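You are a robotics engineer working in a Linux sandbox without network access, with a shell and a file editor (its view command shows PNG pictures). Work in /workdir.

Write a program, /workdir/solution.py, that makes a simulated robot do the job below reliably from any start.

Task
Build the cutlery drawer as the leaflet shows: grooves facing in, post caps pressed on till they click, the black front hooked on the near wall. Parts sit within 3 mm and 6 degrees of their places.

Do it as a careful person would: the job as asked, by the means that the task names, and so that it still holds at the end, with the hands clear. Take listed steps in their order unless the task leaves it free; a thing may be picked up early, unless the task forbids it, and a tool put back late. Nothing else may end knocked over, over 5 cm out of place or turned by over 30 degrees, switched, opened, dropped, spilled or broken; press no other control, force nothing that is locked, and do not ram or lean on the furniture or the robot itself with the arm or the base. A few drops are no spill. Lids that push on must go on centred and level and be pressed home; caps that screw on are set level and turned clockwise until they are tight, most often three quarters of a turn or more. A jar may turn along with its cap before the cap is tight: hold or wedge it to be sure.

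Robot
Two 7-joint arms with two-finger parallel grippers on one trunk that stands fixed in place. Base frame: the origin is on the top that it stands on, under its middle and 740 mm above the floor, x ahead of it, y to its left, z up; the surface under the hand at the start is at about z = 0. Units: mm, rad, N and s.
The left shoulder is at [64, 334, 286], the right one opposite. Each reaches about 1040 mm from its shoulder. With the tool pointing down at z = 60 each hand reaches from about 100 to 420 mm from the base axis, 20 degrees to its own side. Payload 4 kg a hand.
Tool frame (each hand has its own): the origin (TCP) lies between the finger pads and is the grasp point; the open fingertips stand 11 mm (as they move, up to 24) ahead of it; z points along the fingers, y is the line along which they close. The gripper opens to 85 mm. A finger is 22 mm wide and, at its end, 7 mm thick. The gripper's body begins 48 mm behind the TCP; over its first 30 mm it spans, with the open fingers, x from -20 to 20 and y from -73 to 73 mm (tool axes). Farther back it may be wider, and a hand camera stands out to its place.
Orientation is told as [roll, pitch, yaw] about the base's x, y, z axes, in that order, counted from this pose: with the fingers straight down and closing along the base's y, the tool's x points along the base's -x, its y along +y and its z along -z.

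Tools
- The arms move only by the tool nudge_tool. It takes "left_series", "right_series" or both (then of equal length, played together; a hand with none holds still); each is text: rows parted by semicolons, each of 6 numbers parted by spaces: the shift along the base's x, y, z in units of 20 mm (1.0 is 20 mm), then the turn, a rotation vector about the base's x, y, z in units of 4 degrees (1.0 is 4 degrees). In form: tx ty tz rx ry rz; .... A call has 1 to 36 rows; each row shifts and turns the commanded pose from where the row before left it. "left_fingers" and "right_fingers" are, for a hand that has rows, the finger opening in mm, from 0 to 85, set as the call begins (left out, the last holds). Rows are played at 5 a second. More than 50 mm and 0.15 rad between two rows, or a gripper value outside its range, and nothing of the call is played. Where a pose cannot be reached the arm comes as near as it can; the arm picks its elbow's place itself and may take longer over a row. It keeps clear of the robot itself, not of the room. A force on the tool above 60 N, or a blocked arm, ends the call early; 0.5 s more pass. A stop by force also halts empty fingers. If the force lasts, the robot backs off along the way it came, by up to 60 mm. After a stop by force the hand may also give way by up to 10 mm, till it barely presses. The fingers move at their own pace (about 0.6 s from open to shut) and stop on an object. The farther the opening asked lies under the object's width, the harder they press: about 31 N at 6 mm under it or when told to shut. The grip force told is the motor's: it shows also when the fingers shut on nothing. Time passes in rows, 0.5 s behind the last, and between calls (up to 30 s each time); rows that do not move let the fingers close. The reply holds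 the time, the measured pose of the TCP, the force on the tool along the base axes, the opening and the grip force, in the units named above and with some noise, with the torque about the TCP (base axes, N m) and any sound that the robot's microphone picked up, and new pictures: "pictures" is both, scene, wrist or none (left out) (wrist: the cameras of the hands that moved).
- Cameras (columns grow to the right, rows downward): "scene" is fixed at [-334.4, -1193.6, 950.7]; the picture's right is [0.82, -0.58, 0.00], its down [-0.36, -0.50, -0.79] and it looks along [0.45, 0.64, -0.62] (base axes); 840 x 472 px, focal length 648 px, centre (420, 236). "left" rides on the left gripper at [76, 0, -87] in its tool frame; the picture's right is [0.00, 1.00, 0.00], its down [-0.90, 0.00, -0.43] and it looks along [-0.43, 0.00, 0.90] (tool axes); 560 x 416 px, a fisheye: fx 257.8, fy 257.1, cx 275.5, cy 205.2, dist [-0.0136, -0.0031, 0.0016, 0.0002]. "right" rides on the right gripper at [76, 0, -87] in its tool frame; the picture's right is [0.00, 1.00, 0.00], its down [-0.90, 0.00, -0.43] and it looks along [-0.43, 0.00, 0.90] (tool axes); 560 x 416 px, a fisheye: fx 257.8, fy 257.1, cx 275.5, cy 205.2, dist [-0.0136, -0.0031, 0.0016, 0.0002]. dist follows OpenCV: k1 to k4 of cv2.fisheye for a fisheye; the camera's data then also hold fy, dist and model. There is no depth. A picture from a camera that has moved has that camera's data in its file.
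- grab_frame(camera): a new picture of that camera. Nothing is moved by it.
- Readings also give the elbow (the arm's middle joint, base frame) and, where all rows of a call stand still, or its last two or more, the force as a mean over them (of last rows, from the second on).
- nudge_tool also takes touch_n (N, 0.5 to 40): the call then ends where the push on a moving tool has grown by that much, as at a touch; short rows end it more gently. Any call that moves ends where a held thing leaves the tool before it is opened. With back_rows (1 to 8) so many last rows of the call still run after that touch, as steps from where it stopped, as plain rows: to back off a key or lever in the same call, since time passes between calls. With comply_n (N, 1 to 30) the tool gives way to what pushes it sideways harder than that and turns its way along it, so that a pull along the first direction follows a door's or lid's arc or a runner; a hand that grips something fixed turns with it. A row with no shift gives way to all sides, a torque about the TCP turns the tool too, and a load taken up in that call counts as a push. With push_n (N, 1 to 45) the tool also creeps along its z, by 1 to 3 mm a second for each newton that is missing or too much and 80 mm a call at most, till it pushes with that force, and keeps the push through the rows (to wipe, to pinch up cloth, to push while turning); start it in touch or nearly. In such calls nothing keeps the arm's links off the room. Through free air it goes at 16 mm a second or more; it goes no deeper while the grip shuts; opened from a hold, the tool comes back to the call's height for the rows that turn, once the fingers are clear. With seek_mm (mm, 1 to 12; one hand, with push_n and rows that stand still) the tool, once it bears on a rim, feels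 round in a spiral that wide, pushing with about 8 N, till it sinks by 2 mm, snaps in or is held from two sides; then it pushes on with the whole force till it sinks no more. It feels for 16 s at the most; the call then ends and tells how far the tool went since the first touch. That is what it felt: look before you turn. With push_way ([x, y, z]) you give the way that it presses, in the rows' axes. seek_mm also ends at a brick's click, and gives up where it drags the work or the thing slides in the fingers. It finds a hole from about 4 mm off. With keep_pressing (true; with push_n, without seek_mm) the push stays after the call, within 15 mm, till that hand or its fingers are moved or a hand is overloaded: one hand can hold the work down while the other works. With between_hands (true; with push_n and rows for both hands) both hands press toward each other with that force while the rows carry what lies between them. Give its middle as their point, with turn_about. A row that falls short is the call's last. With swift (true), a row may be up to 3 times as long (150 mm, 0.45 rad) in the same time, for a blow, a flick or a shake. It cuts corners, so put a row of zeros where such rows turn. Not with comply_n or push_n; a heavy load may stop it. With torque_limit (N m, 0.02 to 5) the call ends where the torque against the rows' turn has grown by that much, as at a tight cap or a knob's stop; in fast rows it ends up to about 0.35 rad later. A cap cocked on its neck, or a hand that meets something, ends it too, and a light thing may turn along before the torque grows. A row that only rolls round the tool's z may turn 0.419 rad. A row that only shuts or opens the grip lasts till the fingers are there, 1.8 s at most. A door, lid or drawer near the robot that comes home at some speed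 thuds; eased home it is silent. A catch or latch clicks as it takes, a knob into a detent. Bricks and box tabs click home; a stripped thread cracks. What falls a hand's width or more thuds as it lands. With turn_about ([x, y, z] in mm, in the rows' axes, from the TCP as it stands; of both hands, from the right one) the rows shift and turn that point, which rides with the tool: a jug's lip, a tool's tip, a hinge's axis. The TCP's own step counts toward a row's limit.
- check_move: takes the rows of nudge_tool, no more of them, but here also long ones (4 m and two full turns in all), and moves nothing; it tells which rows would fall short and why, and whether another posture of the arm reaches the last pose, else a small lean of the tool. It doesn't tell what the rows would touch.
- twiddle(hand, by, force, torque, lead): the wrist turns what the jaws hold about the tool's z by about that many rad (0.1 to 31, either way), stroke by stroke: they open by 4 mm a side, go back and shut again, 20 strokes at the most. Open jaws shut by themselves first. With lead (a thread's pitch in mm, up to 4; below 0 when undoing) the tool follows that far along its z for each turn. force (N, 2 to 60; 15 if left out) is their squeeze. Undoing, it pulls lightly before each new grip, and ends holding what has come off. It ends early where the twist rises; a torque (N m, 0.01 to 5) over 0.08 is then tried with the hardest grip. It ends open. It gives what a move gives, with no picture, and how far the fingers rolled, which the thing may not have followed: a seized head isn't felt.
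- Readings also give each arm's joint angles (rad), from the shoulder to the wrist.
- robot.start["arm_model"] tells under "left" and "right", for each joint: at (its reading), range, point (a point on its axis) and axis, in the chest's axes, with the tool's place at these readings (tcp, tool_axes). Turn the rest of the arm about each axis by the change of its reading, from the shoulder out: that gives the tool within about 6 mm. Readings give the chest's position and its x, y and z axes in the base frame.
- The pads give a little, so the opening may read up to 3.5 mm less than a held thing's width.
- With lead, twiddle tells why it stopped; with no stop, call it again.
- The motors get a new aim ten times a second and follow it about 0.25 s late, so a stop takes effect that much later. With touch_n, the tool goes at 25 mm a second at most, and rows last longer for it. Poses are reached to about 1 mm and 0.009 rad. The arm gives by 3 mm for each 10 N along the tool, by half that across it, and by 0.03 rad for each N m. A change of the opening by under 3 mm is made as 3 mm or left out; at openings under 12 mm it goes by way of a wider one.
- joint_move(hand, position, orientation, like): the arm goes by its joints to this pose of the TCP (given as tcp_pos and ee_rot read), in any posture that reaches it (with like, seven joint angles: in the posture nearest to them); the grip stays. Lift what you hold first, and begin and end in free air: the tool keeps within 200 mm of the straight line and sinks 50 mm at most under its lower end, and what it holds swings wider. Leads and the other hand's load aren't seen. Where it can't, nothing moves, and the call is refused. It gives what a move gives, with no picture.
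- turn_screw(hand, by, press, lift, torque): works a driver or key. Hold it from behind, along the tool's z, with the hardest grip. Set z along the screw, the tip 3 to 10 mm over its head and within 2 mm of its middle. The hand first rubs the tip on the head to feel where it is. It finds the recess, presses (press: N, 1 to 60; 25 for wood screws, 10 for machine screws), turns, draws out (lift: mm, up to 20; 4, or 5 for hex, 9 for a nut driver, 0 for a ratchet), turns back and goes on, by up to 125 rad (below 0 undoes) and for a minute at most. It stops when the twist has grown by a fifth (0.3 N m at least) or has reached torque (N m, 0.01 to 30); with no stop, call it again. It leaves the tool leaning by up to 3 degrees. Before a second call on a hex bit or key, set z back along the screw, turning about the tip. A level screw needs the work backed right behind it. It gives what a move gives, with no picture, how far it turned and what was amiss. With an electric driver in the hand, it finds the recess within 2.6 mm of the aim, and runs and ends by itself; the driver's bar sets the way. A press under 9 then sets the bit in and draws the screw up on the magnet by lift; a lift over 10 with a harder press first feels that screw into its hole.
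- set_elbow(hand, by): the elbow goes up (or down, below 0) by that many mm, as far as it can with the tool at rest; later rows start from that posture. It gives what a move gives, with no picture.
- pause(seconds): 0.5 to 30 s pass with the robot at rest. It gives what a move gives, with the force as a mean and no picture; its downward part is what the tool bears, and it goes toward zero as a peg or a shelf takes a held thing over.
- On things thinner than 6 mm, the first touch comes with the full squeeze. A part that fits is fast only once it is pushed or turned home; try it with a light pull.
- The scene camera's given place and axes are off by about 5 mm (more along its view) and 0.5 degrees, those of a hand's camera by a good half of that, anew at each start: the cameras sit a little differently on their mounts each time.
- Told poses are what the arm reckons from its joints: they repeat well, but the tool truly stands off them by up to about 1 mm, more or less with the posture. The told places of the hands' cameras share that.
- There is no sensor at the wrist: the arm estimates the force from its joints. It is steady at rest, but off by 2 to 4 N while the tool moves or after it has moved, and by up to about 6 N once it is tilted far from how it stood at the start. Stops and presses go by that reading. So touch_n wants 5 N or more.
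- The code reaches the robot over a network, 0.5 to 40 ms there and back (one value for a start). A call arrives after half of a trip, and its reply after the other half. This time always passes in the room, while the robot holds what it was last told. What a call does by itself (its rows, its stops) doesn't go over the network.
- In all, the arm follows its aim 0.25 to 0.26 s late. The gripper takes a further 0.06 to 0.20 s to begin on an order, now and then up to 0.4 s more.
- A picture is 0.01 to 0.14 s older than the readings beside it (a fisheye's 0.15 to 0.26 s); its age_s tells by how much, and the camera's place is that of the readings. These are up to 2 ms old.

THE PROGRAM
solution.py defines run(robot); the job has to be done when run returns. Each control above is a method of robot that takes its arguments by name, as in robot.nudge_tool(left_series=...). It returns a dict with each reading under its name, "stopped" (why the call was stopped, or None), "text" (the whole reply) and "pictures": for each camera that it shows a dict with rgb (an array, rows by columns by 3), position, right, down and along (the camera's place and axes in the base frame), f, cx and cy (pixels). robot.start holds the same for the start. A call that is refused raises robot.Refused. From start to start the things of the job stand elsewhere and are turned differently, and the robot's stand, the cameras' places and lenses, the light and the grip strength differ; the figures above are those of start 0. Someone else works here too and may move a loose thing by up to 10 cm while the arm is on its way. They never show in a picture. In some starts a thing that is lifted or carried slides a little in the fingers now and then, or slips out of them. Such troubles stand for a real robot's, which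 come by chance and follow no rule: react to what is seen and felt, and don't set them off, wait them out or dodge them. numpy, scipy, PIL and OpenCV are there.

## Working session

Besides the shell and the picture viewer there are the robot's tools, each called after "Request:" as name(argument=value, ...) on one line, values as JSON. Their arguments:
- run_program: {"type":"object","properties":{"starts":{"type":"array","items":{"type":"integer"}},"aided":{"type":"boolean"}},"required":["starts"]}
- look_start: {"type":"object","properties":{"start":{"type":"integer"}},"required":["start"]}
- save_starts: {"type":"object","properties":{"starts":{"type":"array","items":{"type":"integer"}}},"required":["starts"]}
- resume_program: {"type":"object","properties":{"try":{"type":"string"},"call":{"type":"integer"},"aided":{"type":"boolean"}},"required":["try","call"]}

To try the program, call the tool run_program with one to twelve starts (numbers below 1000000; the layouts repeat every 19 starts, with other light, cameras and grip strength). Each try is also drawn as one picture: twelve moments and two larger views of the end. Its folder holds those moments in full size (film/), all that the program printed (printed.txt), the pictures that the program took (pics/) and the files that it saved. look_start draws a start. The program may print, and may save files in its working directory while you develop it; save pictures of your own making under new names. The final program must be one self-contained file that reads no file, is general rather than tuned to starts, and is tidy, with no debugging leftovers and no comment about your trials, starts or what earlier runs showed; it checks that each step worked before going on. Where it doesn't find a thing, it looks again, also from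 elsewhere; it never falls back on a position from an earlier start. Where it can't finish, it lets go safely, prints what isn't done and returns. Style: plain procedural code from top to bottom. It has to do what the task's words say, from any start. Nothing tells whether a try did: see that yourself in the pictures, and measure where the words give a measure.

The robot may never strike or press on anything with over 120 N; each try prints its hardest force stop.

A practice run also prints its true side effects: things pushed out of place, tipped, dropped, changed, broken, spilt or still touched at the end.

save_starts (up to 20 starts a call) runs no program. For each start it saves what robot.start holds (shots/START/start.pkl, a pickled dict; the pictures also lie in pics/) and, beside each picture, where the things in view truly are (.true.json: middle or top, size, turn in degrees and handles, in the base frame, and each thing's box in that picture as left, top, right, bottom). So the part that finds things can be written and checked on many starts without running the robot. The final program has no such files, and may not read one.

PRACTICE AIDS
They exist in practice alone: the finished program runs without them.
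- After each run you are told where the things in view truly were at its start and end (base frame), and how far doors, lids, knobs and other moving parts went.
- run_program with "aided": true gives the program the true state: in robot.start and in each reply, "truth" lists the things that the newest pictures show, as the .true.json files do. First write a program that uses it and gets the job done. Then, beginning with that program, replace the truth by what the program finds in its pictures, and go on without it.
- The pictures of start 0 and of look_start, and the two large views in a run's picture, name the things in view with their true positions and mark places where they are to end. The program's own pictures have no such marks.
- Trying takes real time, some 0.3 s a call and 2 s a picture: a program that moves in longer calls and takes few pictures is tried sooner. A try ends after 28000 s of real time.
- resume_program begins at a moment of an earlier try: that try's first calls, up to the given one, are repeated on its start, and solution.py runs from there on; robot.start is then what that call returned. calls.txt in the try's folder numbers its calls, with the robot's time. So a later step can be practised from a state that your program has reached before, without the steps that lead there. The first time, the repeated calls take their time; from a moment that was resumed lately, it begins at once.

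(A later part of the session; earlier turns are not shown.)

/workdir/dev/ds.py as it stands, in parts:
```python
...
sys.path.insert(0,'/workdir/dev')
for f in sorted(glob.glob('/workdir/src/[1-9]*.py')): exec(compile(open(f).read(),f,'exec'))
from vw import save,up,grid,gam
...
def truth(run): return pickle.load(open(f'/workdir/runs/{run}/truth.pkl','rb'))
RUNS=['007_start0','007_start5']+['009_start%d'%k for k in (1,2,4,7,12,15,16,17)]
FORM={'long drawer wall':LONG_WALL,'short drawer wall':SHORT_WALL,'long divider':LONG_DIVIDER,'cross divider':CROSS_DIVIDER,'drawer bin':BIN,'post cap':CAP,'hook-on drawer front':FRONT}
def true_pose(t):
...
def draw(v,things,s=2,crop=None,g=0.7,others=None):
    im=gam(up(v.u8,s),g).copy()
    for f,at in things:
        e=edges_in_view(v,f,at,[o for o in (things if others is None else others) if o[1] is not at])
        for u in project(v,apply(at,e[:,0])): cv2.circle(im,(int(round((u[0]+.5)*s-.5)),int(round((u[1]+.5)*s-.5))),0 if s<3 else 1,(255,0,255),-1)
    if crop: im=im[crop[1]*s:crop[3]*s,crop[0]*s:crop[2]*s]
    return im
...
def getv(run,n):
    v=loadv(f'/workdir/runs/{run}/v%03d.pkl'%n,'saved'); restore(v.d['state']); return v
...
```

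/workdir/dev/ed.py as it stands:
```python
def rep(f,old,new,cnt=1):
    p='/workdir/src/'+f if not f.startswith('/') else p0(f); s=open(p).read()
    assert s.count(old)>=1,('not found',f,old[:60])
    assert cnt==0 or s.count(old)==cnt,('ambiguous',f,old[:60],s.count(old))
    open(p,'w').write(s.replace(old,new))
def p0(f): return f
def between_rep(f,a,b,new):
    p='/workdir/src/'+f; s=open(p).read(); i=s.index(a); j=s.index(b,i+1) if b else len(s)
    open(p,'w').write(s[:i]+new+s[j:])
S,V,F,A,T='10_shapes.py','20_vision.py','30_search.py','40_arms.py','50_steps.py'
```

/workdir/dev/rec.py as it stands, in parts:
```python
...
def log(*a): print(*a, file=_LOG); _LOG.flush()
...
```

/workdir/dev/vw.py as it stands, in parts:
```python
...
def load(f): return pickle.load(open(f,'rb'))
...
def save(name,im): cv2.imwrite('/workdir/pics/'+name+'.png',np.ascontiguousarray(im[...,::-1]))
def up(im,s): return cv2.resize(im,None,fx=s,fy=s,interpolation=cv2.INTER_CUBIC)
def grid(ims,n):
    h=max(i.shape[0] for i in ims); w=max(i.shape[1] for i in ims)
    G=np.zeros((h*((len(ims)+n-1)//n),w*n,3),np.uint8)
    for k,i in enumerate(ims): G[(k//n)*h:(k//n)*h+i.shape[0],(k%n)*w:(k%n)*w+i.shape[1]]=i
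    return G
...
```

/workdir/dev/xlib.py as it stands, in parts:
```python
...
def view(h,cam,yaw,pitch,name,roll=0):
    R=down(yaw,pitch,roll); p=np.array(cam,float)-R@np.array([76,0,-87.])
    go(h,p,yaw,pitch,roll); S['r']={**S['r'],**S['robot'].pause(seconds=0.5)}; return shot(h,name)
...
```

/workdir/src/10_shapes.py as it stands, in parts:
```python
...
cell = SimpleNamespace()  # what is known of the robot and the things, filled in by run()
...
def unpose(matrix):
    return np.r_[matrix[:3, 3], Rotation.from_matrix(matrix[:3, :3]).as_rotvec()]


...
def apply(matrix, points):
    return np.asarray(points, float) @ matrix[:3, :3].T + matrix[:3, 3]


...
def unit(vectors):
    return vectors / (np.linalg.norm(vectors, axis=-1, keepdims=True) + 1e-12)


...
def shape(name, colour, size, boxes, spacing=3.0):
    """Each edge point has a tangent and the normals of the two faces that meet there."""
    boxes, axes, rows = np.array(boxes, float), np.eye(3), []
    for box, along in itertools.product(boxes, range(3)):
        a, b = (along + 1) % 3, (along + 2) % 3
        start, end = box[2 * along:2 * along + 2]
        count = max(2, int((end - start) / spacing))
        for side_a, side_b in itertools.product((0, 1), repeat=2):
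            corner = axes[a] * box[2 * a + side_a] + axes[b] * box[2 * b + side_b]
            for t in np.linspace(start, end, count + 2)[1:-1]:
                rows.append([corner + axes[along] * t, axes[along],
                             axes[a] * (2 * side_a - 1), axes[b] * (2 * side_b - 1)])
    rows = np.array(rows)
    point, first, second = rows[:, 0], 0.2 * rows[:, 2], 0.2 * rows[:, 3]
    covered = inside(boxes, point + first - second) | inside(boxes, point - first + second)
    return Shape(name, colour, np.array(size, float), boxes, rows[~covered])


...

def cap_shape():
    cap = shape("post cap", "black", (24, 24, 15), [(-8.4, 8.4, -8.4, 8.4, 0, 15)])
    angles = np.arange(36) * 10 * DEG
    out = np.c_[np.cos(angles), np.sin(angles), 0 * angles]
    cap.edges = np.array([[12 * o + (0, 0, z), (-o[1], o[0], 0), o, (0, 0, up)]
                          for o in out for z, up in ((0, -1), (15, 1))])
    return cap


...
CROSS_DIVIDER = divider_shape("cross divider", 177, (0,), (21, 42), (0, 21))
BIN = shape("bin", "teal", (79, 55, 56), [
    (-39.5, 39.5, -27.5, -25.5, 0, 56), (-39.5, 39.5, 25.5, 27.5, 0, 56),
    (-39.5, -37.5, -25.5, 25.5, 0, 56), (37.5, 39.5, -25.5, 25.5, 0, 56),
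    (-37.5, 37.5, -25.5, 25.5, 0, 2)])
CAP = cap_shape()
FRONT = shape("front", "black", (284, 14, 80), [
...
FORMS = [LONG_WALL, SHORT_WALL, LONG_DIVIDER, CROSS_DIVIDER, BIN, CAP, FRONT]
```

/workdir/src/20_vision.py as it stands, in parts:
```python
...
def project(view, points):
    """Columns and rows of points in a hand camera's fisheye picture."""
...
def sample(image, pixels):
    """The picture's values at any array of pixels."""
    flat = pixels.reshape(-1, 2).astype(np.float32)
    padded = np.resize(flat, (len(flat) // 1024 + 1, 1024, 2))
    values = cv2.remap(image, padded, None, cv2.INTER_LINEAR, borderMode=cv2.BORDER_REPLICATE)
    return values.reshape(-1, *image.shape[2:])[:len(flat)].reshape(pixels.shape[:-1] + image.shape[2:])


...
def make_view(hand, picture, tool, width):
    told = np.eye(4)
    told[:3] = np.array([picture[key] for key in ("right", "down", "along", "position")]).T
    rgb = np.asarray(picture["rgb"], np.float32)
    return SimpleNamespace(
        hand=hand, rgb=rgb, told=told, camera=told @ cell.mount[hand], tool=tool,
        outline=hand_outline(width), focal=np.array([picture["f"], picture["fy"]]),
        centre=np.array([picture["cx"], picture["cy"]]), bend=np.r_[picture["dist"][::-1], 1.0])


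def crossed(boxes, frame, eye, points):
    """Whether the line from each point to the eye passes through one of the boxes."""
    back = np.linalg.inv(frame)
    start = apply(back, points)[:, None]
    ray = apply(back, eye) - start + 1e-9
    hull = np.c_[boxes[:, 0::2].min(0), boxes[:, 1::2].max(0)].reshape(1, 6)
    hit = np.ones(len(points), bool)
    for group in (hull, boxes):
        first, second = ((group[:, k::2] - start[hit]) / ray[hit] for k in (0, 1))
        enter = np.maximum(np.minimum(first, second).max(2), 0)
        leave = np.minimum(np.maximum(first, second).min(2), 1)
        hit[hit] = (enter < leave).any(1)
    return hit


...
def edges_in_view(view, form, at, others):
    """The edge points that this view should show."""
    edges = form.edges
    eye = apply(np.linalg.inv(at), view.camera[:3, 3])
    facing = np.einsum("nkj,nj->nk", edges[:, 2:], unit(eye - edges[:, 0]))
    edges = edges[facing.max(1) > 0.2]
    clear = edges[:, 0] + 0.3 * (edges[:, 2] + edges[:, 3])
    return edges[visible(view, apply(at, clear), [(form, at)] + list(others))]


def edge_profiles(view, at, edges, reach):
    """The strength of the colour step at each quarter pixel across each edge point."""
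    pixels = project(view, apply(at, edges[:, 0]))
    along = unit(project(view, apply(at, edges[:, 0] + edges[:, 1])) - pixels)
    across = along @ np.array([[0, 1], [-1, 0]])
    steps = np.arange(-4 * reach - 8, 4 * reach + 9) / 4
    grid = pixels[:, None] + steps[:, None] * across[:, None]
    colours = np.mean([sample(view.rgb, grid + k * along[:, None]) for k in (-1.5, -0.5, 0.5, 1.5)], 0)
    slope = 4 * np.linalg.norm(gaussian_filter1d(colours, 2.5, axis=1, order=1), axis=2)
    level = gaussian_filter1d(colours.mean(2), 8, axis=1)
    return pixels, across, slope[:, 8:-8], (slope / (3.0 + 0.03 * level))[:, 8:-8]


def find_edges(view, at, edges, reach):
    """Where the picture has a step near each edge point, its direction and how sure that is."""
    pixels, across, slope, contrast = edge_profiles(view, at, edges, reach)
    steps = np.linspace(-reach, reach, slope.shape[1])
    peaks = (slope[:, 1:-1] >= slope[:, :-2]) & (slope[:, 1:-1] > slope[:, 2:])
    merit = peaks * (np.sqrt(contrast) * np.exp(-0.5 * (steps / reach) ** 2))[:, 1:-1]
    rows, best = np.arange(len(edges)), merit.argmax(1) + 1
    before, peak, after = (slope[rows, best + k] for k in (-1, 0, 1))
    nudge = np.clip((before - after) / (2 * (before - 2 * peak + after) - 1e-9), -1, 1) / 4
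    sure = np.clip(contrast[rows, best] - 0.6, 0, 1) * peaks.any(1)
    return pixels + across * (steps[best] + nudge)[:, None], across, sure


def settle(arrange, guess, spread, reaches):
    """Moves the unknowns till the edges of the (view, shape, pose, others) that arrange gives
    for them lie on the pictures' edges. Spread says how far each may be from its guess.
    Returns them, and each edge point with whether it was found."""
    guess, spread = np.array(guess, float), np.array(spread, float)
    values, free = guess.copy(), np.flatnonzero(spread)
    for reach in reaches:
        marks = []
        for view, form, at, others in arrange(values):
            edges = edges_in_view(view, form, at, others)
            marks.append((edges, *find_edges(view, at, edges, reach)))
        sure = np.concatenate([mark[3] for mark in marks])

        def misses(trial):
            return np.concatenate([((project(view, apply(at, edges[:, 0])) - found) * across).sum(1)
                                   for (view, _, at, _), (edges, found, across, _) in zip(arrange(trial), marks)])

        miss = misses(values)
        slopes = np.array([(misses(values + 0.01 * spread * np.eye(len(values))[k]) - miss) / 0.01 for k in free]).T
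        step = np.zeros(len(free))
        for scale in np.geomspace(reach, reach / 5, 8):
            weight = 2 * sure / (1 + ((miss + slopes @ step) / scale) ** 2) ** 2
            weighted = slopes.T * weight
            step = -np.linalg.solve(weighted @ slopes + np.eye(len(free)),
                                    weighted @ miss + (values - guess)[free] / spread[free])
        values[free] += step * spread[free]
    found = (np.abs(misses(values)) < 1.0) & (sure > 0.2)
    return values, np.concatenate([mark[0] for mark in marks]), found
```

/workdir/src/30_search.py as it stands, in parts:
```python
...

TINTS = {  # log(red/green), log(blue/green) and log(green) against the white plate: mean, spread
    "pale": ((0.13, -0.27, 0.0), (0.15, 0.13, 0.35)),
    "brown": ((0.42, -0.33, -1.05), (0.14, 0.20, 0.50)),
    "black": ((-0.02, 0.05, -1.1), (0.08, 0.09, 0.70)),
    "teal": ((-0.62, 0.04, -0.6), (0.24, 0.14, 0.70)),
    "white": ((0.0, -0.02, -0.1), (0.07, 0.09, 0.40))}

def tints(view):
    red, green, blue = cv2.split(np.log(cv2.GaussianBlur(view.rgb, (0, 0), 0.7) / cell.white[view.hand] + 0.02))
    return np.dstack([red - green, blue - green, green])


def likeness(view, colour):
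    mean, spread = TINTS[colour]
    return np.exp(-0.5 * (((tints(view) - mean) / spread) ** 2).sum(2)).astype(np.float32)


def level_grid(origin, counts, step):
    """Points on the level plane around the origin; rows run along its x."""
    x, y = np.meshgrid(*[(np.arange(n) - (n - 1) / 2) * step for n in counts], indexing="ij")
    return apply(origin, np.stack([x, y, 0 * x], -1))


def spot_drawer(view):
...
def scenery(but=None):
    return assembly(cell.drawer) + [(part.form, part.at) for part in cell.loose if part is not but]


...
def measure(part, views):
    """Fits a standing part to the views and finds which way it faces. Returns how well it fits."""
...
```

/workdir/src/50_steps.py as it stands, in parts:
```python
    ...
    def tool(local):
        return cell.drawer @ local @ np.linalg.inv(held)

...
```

View /workdir/pics/a.png

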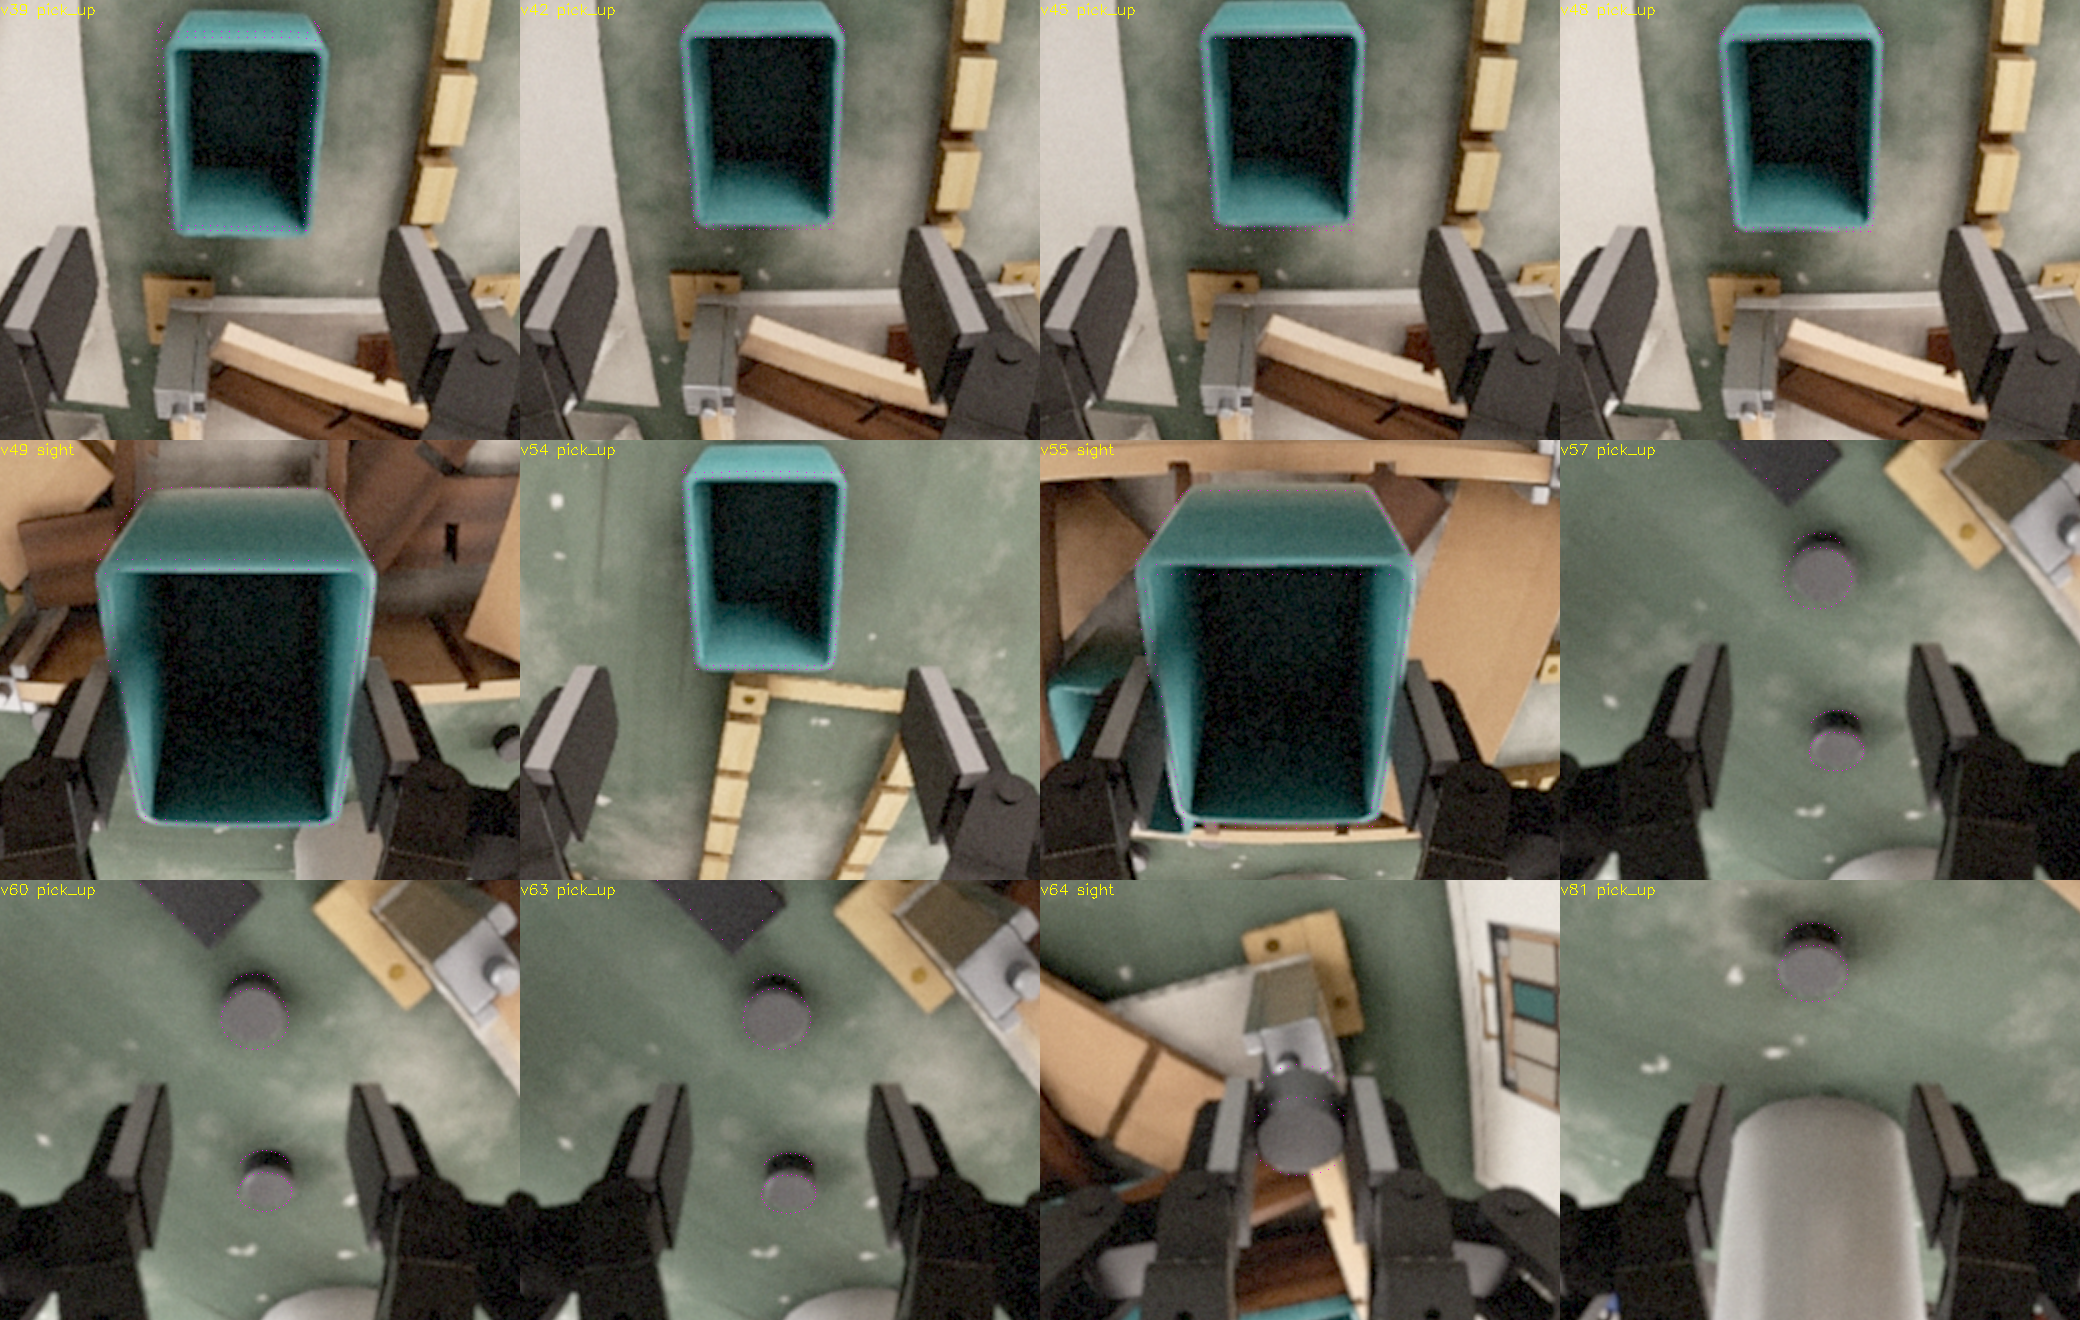

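```bash
cd /workdir && cat > /tmp/e.py <<'E'
exec(open('dev/ed.py').read())
rep(S,"count = max(2, int((end - start) / spacing))","count = max(3, int((end - start) / spacing))")
between_rep(S,'BIN = shape("bin"','CAP = cap_shape()','BIN = bin_shape()\n')
rep(S,"def cap_shape():",'''def bin_shape():
    boxes = [(-39.5, 39.5, y, y + 2.2, 0, 56) for y in (-27.5, 25.3)]
    boxes += [(x, x + 2.2, -25.3, 25.3, 0, 56) for x in (-39.5, 37.3)]
    tub = shape("bin", "teal", (79, 55, 56), boxes + [(-37.3, 37.3, -25.3, 25.3, 0, 2)], 2.0)
    tub.edges = tub.edges[(np.abs(tub.edges[:, 0, :2]) < (33, 21)).any(1)]  # its corners are rounded
    return tub


def cap_shape():''')
rep(V,"    edges = edges[facing.max(1) > 0.2]\n","    edges = edges[(facing.max(1) > 0.15) & ((facing.min(1) < 0) | (form is not BIN))]\n")
E
python /tmp/e.py; cat > /tmp/a.py <<'E'
exec(open('dev/ds.py').read())
def trace(*a): pass
for run in ('011_start0','011_start1','011_start16'):
    for fn in sorted(glob.glob(f'runs/{run}/v*.pkl')):
        d=pickle.load(open(fn,'rb'))
        if d['form'] in ('post cap','bin') and d['tag'] in('pick_up',):
            v=getv(run,int(fn[-7:-4])); f=[f for f in FORMS if f.name==v.d['form']][0]
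            p=min([p for p in cell.loose if p.form is f],key=lambda p:np.linalg.norm(p.at[:2,3]-v.tool[:2,3]))
            q=measure(p,[v]); ed=edges_in_view(v,f,p.at,scenery(p)); fo,ac,su=find_edges(v,p.at,ed,1.5)
            miss=((fo-project(v,apply(p.at,ed[:,0])))*ac).sum(1); ok=(abs(miss)<1)&(su>.2)
            top=ed[:,0,2]>f.size[2]-.1
            s=''
            if f is BIN:
                P=apply(p.at,ed[:,0]); n=ed[:,2]+ed[:,3]; n[:,2]=0
                d1=project(v,apply(p.at,ed[:,0]+n))-project(v,P); off=-miss*0+((fo-project(v,P))*ac).sum(1)/(d1*ac).sum(1)
                key=np.round(np.c_[ed[:,0,0]*abs(ed[:,1,1]),ed[:,0,1]*abs(ed[:,1,0]),ed[:,0,2]],1)
                s=' '.join('%s:%.1f(%.1f)'%(k.tolist(),np.median(off[(key==k).all(1)]),ok[(key==k).all(1)].mean()) for k in np.unique(key,axis=0))
            print(run[4:],v.n,f.name,'q %.2f all %.2f top %.2f'%(q,ok.mean(),ok[top].mean()),np.round(unpose(p.at)[[0,1,2,5]],2),s)
E
python /tmp/a.py
```

```text
start0 39 bin q 0.89 all 0.87 top 0.84 [ 406.78 -543.65   -0.37    1.59] [-39.5, -0.0, 0.0]:-0.0(1.0) [-37.3, 0.0, 56.0]:0.4(1.0) [-0.0, -27.5, 56.0]:-0.2(0.5) [0.0, 27.5, 56.0]:-0.0(1.0) [39.5, 0.0, 56.0]:-0.1(1.0)
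start0 42 bin q 0.77 all 0.85 top 0.82 [ 404.71 -544.59   -0.59    1.59] [-39.5, -0.0, 0.0]:-0.0(1.0) [-37.3, 0.0, 56.0]:0.6(0.9) [-0.0, -27.5, 56.0]:-0.0(1.0) [0.0, 27.5, 56.0]:0.1(0.7) [39.5, 0.0, 56.0]:-0.4(0.8)
start0 45 bin q 0.81 all 0.75 top 0.70 [ 407.57 -544.38   -0.5     1.59] [-39.5, -0.0, 0.0]:0.0(1.0) [-37.3, 0.0, 56.0]:0.6(0.7) [-0.0, -27.5, 56.0]:-0.7(0.2) [0.0, 27.5, 56.0]:-0.0(1.0) [39.5, 0.0, 56.0]:-0.1(1.0)
start0 48 bin q 0.91 all 0.89 top 0.87 [ 407.53 -544.39   -0.25    1.59] [-39.5, -0.0, 0.0]:0.1(1.0) [-37.3, 0.0, 56.0]:0.3(1.0) [-0.0, -27.5, 56.0]:-0.4(0.6) [0.0, 27.5, 56.0]:-0.0(1.0) [39.5, 0.0, 56.0]:-0.0(1.0)
start0 51 bin q 0.78 all 0.70 top 0.64 [ 319.55 -754.96   -0.22    1.74] [-39.5, -0.0, 0.0]:-0.0(1.0) [-37.3, 0.0, 56.0]:0.8(0.0) [-0.0, -27.5, 56.0]:0.0(0.5) [0.0, 27.5, 56.0]:0.0(1.0) [39.5, 0.0, 56.0]:-0.0(1.0)
start0 54 bin q 0.85 all 0.81 top 0.77 [ 319.31 -754.82   -0.34    1.74] [-39.5, -0.0, 0.0]:-0.0(1.0) [-37.3, 0.0, 56.0]:0.1(1.0) [-0.0, -27.5, 56.0]:-0.7(0.2) [0.0, 27.5, 56.0]:0.0(1.0) [39.5, 0.0, 56.0]:-0.1(1.0)
start0 57 post cap q 0.41 all 0.43 top 0.42 [ 180.84 -135.37   -0.01   -0.  ] 
start0 60 post cap q 0.51 all 0.48 top 0.53 [ 181.85 -136.38   -0.      0.  ] 
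start0 63 post cap q 0.57 all 0.69 top 0.64 [ 182.78 -134.75   -0.06    0.  ] 
start0 66 post cap q 0.84 all 0.60 top 0.83 [ 157.16 -422.52   -0.08   -0.  ] 
start0 69 post cap q 0.35 all 0.52 top 0.36 [ 127.9  -199.56   -0.03   -0.  ] 
start0 72 post cap q 0.46 all 0.60 top 0.47 [ 128.4  -199.49   -0.02    0.  ] 
start0 75 post cap q 0.46 all 0.55 top 0.47 [ 128.89 -198.98   -0.05    0.  ] 
start0 78 post cap q 0.24 all 0.45 top 0.25 [ 167.09 -263.36   -0.01   -0.  ] 
start0 81 post cap q 0.84 all 0.67 top 0.86 [ 169.65 -263.56   -0.06    0.  ] 
start1 39 bin q 0.72 all 0.71 top 0.71 [ 443.09 -241.61   -0.52    1.57] [-37.3, 0.0, 56.0]:0.1(1.0) [0.0, -27.5, 56.0]:-0.7(0.2) [0.0, 27.5, 56.0]:-0.0(1.0) [39.5, 0.0, 56.0]:-0.8(0.8)
start16 39 bin q 0.94 all 0.95 top 0.94 [464.54 -96.49  -0.41   0.24] [-39.5, 0.0, 56.0]:-0.1(1.0) [0.0, -27.5, 56.0]:-0.0(1.0) [0.0, 27.5, 56.0]:-0.1(0.8) [37.3, -0.0, 56.0]:0.2(1.0) [39.5, 0.0, 0.0]:0.3(1.0)
```

```bash
cd /workdir && cat > /tmp/a.py <<'E'
exec(open('dev/ds.py').read())
def trace(*a): pass
ims=[]
for run,n in (('011_start0',42),('011_start0',51),('011_start1',39),('011_start0',57),('011_start0',69),('011_start0',78)):
    v=getv(run,n); f=[f for f in FORMS if f.name==v.d['form']][0]
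    p=min([p for p in cell.loose if p.form is f],key=lambda p:np.linalg.norm(p.at[:2,3]-v.tool[:2,3]))
    measure(p,[v]); c=project(v,apply(p.at,[[0,0,f.size[2]*.7]]))[0].astype(int); r=66 if f is BIN else 33; s=8 if f is CAP else 4
    crop=(c[0]-r,c[1]-r,c[0]+r,c[1]+r)
    a=draw(v,[(f,p.at)],s,crop=crop,g=0.7)
    ims.append(a)
    L=likeness(v,f.colour); b=up((255*L).astype(np.uint8),s)[crop[1]*s:crop[3]*s,crop[0]*s:crop[2]*s]
    ims.append(np.dstack([b]*3))
save('a',grid(ims,4))
E
python /tmp/a.py
```

```text
(no output)
```

View /workdir/pics/a.png

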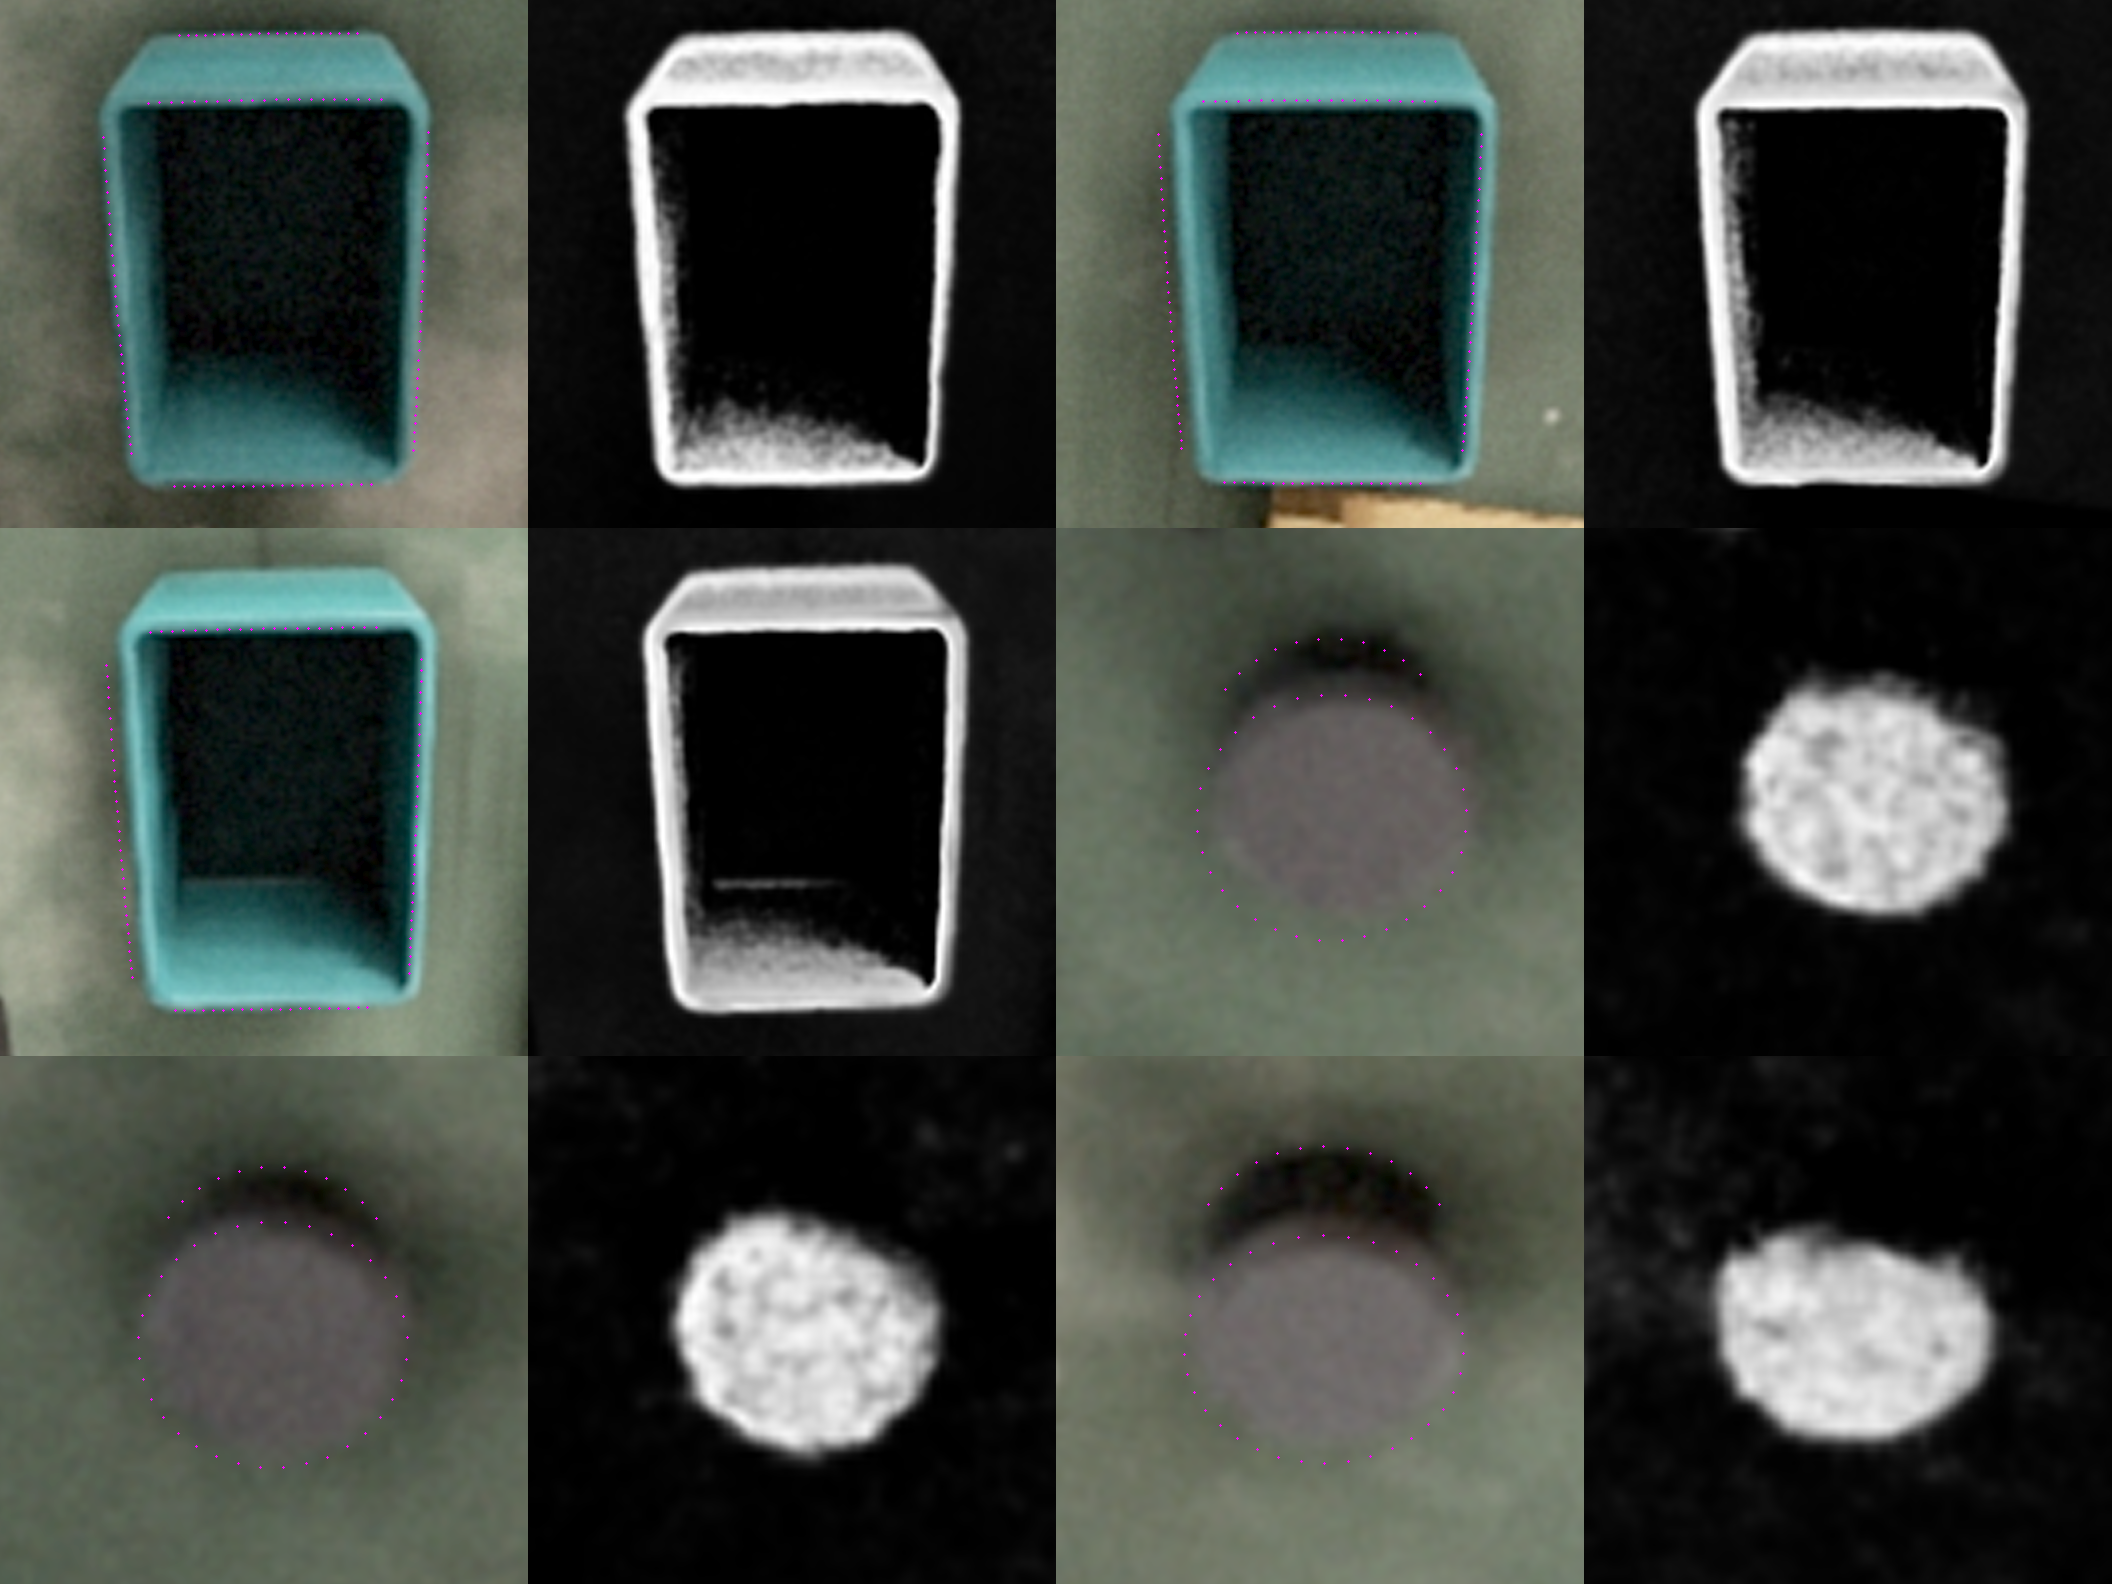

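```bash
cd /workdir && cat > /tmp/e.py <<'E'
exec(open('dev/ed.py').read())
rep(S,"""    cap.edges = np.array([[12 * o + (0, 0, z), (-o[1], o[0], 0), o, (0, 0, up)]
                          for o in out for z, up in ((0, -1), (15, 1))])
""","""    cap.edges = np.array([[12 * o + (0, 0, 15), (-o[1], o[0], 0), o, (0, 0, 1)] for o in out])
""")
# colours move to the vision file
s=open('/workdir/src/'+F).read(); i=s.index('TINTS = {'); j=s.index('def level_grid'); blk=s[i:j]
open('/workdir/src/'+F,'w').write(s[:i]+s[j:])
blk=blk[:blk.index('def tints')]+'''def likeness(view, colour):
    """How much each pixel has this colour, 0 to 1."""
    if colour not in view.maps:
        red, green, blue = cv2.split(np.log(cv2.GaussianBlur(view.rgb, (0, 0), 0.7) / cell.white[view.hand] + 0.02))
        mean, spread = TINTS[colour]
        tints = np.dstack([red - green, blue - green, green])
        view.maps[colour] = np.exp(-0.5 * (((tints - mean) / spread) ** 2).sum(2)).astype(np.float32)
    return view.maps[colour]


'''
rep(V,"def crossed(",blk+"def crossed(")
rep(V,"hand=hand, rgb=rgb, told=told,","hand=hand, rgb=rgb, maps={}, told=told,")
between_rep(V,"def edge_profiles","    steps = np.linspace(-reach, reach, slope.shape[1])",'''def colour_steps(colours):
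    """For rows of colours a quarter pixel apart: the strength of the step at each, plain and against the grain."""
    slope = 4 * np.linalg.norm(gaussian_filter1d(colours, 2.5, axis=1, order=1), axis=2)
    return slope, slope / (3.0 + 0.03 * gaussian_filter1d(colours.mean(2), 8, axis=1))


def edge_profiles(view, form, at, edges, reach):
    """The steps across each edge point, from the inside out. Bins and caps stand out by their tint alone."""
    pixels = project(view, apply(at, edges[:, 0]))
    along = unit(project(view, apply(at, edges[:, 0] + edges[:, 1])) - pixels)
    outward = project(view, apply(at, edges[:, 0] + (edges[:, 2] + edges[:, 3]) * (1, 1, 0))) - pixels
    across = along @ np.array([[0, 1], [-1, 0]])
    across *= np.where((across * outward).sum(1) < 0, -1, 1)[:, None]
    steps = np.arange(-4 * reach - 8, 4 * reach + 9) / 4
    grid = pixels[:, None] + steps[:, None] * across[:, None]
    image = likeness(view, form.colour) if form in (BIN, CAP) else view.rgb
    profiles = np.mean([sample(image, grid + k * along[:, None]) for k in (-1.5, -0.5, 0.5, 1.5)], 0)
    if form in (BIN, CAP):
        slope = contrast = np.maximum(-60 * gaussian_filter1d(profiles, 3, axis=1, order=1), 0)
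    else:
        slope, contrast = colour_steps(profiles)
    return pixels, across, slope[:, 8:-8], contrast[:, 8:-8]


def find_edges(view, form, at, edges, reach):
    """Where the picture has a step near each edge point, its direction and how sure that is."""
    pixels, across, slope, contrast = edge_profiles(view, form, at, edges, reach)
''')
rep(V,"find_edges(view, at, edges, reach)))","find_edges(view, form, at, edges, reach)))")
E
python /tmp/e.py; cat > /tmp/a.py <<'E'
exec(open('dev/ds.py').read())
def trace(*a): pass
for run in ('011_start0','011_start1','011_start16'):
    for fn in sorted(glob.glob(f'runs/{run}/v*.pkl')):
        d=pickle.load(open(fn,'rb'))
        if d['form'] in ('post cap','bin') and d['tag'] in('pick_up',):
            v=getv(run,int(fn[-7:-4])); f=[f for f in FORMS if f.name==v.d['form']][0]
            p=min([p for p in cell.loose if p.form is f],key=lambda p:np.linalg.norm(p.at[:2,3]-v.tool[:2,3]))
            q=measure(p,[v]); ed=edges_in_view(v,f,p.at,scenery(p)); fo,ac,su=find_edges(v,f,p.at,ed,2.5)
            miss=((fo-project(v,apply(p.at,ed[:,0])))*ac).sum(1); ok=(abs(miss)<1)&(su>.2)
            top=ed[:,0,2]>f.size[2]-.1
            s=''
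            P=apply(p.at,ed[:,0]); n=ed[:,2]+ed[:,3]; n[:,2]=0
            d1=project(v,apply(p.at,ed[:,0]+n))-project(v,P); off=((fo-project(v,P))*ac).sum(1)/(d1*ac).sum(1)
            if f is BIN:
                key=np.round(np.c_[ed[:,0,0]*abs(ed[:,1,1]),ed[:,0,1]*abs(ed[:,1,0]),ed[:,0,2]],1)
                s=' '.join('%s:%.1f'%(k.astype(int).tolist(),np.median(off[(key==k).all(1)])) for k in np.unique(key,axis=0))
            else: s='r off %.2f sure %.2f'%(np.median(off),su.mean())
            print(run[4:],v.n,f.name,'q %.2f all %.2f top %.2f'%(q,ok.mean(),ok[top].mean()),np.round(unpose(p.at)[[0,1,2,5]],2),s)
E
python /tmp/a.py; python - <<'E'
import pickle
for r in ('007_start0','009_start1','009_start16'):
    print([(t['name'][-3:],t['centre'][:2]) for t in pickle.load(open(f'/workdir/runs/{r}/truth.pkl','rb'))['things'] if t['name'] in('post cap','drawer bin')][:6])
E
```

```text
start0 39 bin q 0.91 all 0.93 top 0.92 [ 404.6  -543.62   -0.08    1.57] [-39, 0, 0]:0.1 [-37, 0, 56]:0.5 [0, -27, 56]:0.0 [0, 27, 56]:0.0 [39, 0, 56]:-0.1
start0 42 bin q 0.87 all 0.84 top 0.81 [ 405.25 -544.99   -0.29    1.59] [-39, 0, 0]:-0.0 [-37, 0, 56]:1.1 [0, -27, 56]:0.0 [0, 27, 56]:0.2 [39, 0, 56]:-0.1
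start0 45 bin q 0.87 all 0.84 top 0.81 [ 405.2  -545.03    0.49    1.59] [-39, 0, 0]:0.1 [-37, 0, 56]:1.1 [0, -27, 56]:0.0 [0, 27, 56]:0.1 [39, 0, 56]:0.1
start0 48 bin q 0.79 all 0.85 top 0.82 [ 405.29 -544.79    0.18    1.58] [-39, 0, 0]:-0.0 [-37, 0, 56]:0.7 [0, -27, 56]:0.1 [0, 27, 56]:0.1 [39, 0, 56]:-0.2
start0 51 bin q 0.87 all 0.84 top 0.81 [ 317.23 -755.84    0.96    1.75] [-39, 0, 0]:-0.0 [-37, 0, 56]:1.5 [0, -27, 56]:0.2 [0, 27, 56]:0.3 [39, 0, 56]:-0.1
start0 54 bin q 0.87 all 0.83 top 0.80 [ 317.29 -756.17    0.83    1.75] [-39, 0, 0]:0.0 [-37, 0, 56]:1.2 [0, -27, 56]:0.1 [0, 27, 56]:0.4 [39, 0, 56]:0.1
start0 57 post cap q 0.68 all 0.69 top 0.69 [ 183.96 -134.58   -0.08   -0.  ] r off -0.30 sure 0.81
start0 60 post cap q 0.54 all 0.56 top 0.56 [ 185.14 -134.64   -0.07    0.  ] r off -0.30 sure 0.75
start0 63 post cap q 0.59 all 0.61 top 0.61 [ 184.51 -134.23   -0.05    0.  ] r off -0.27 sure 0.81
start0 66 post cap q 0.68 all 0.69 top 0.69 [ 157.03 -424.28   -0.05   -0.  ] r off -0.26 sure 0.83
start0 69 post cap q 0.68 all 0.69 top 0.69 [ 129.88 -198.95   -0.06   -0.  ] r off -0.34 sure 0.83
start0 72 post cap q 0.70 all 0.72 top 0.72 [ 130.24 -198.94   -0.06    0.  ] r off -0.31 sure 0.85
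start0 75 post cap q 0.57 all 0.58 top 0.58 [ 130.49 -198.41   -0.06    0.  ] r off -0.43 sure 0.86
start0 78 post cap q 0.62 all 0.64 top 0.64 [ 169.62 -262.23   -0.08   -0.  ] r off -0.36 sure 0.84
start0 81 post cap q 0.62 all 0.64 top 0.64 [ 170.37 -262.55   -0.08    0.  ] r off -0.28 sure 0.75
start1 39 bin q 0.86 all 0.91 top 0.91 [ 440.68 -241.37    0.33    1.55] [-37, 0, 56]:0.0 [0, -27, 56]:0.4 [0, 27, 56]:0.3 [39, 0, 56]:-0.6
start16 39 bin q 0.70 all 0.77 top 0.92 [464.5  -96.45   0.76   0.25] [-39, 0, 56]:-1.0 [0, -27, 56]:0.2 [0, 27, 56]:0.1 [37, 0, 56]:0.1 [39, 0, 0]:-0.4
[('bin', [404.0, -544.0]), ('bin', [316.0, -754.0]), ('cap', [183.0, -135.0]), ('cap', [167.0, -263.0]), ('cap', [129.0, -199.0]), ('cap', [155.0, -422.0])]
[('bin', [274.0, -301.0]), ('bin', [441.0, -242.0]), ('cap', [219.0, 272.0]), ('cap', [186.0, 219.0]), ('cap', [162.0, 147.0]), ('cap', [223.0, 170.0])]
[('bin', [465.0, -97.0]), ('bin', [448.0, -201.0]), ('cap', [172.0, 246.0]), ('cap', [167.0, 183.0]), ('cap', [198.0, 130.0]), ('cap', [257.0, 29.0])]
```

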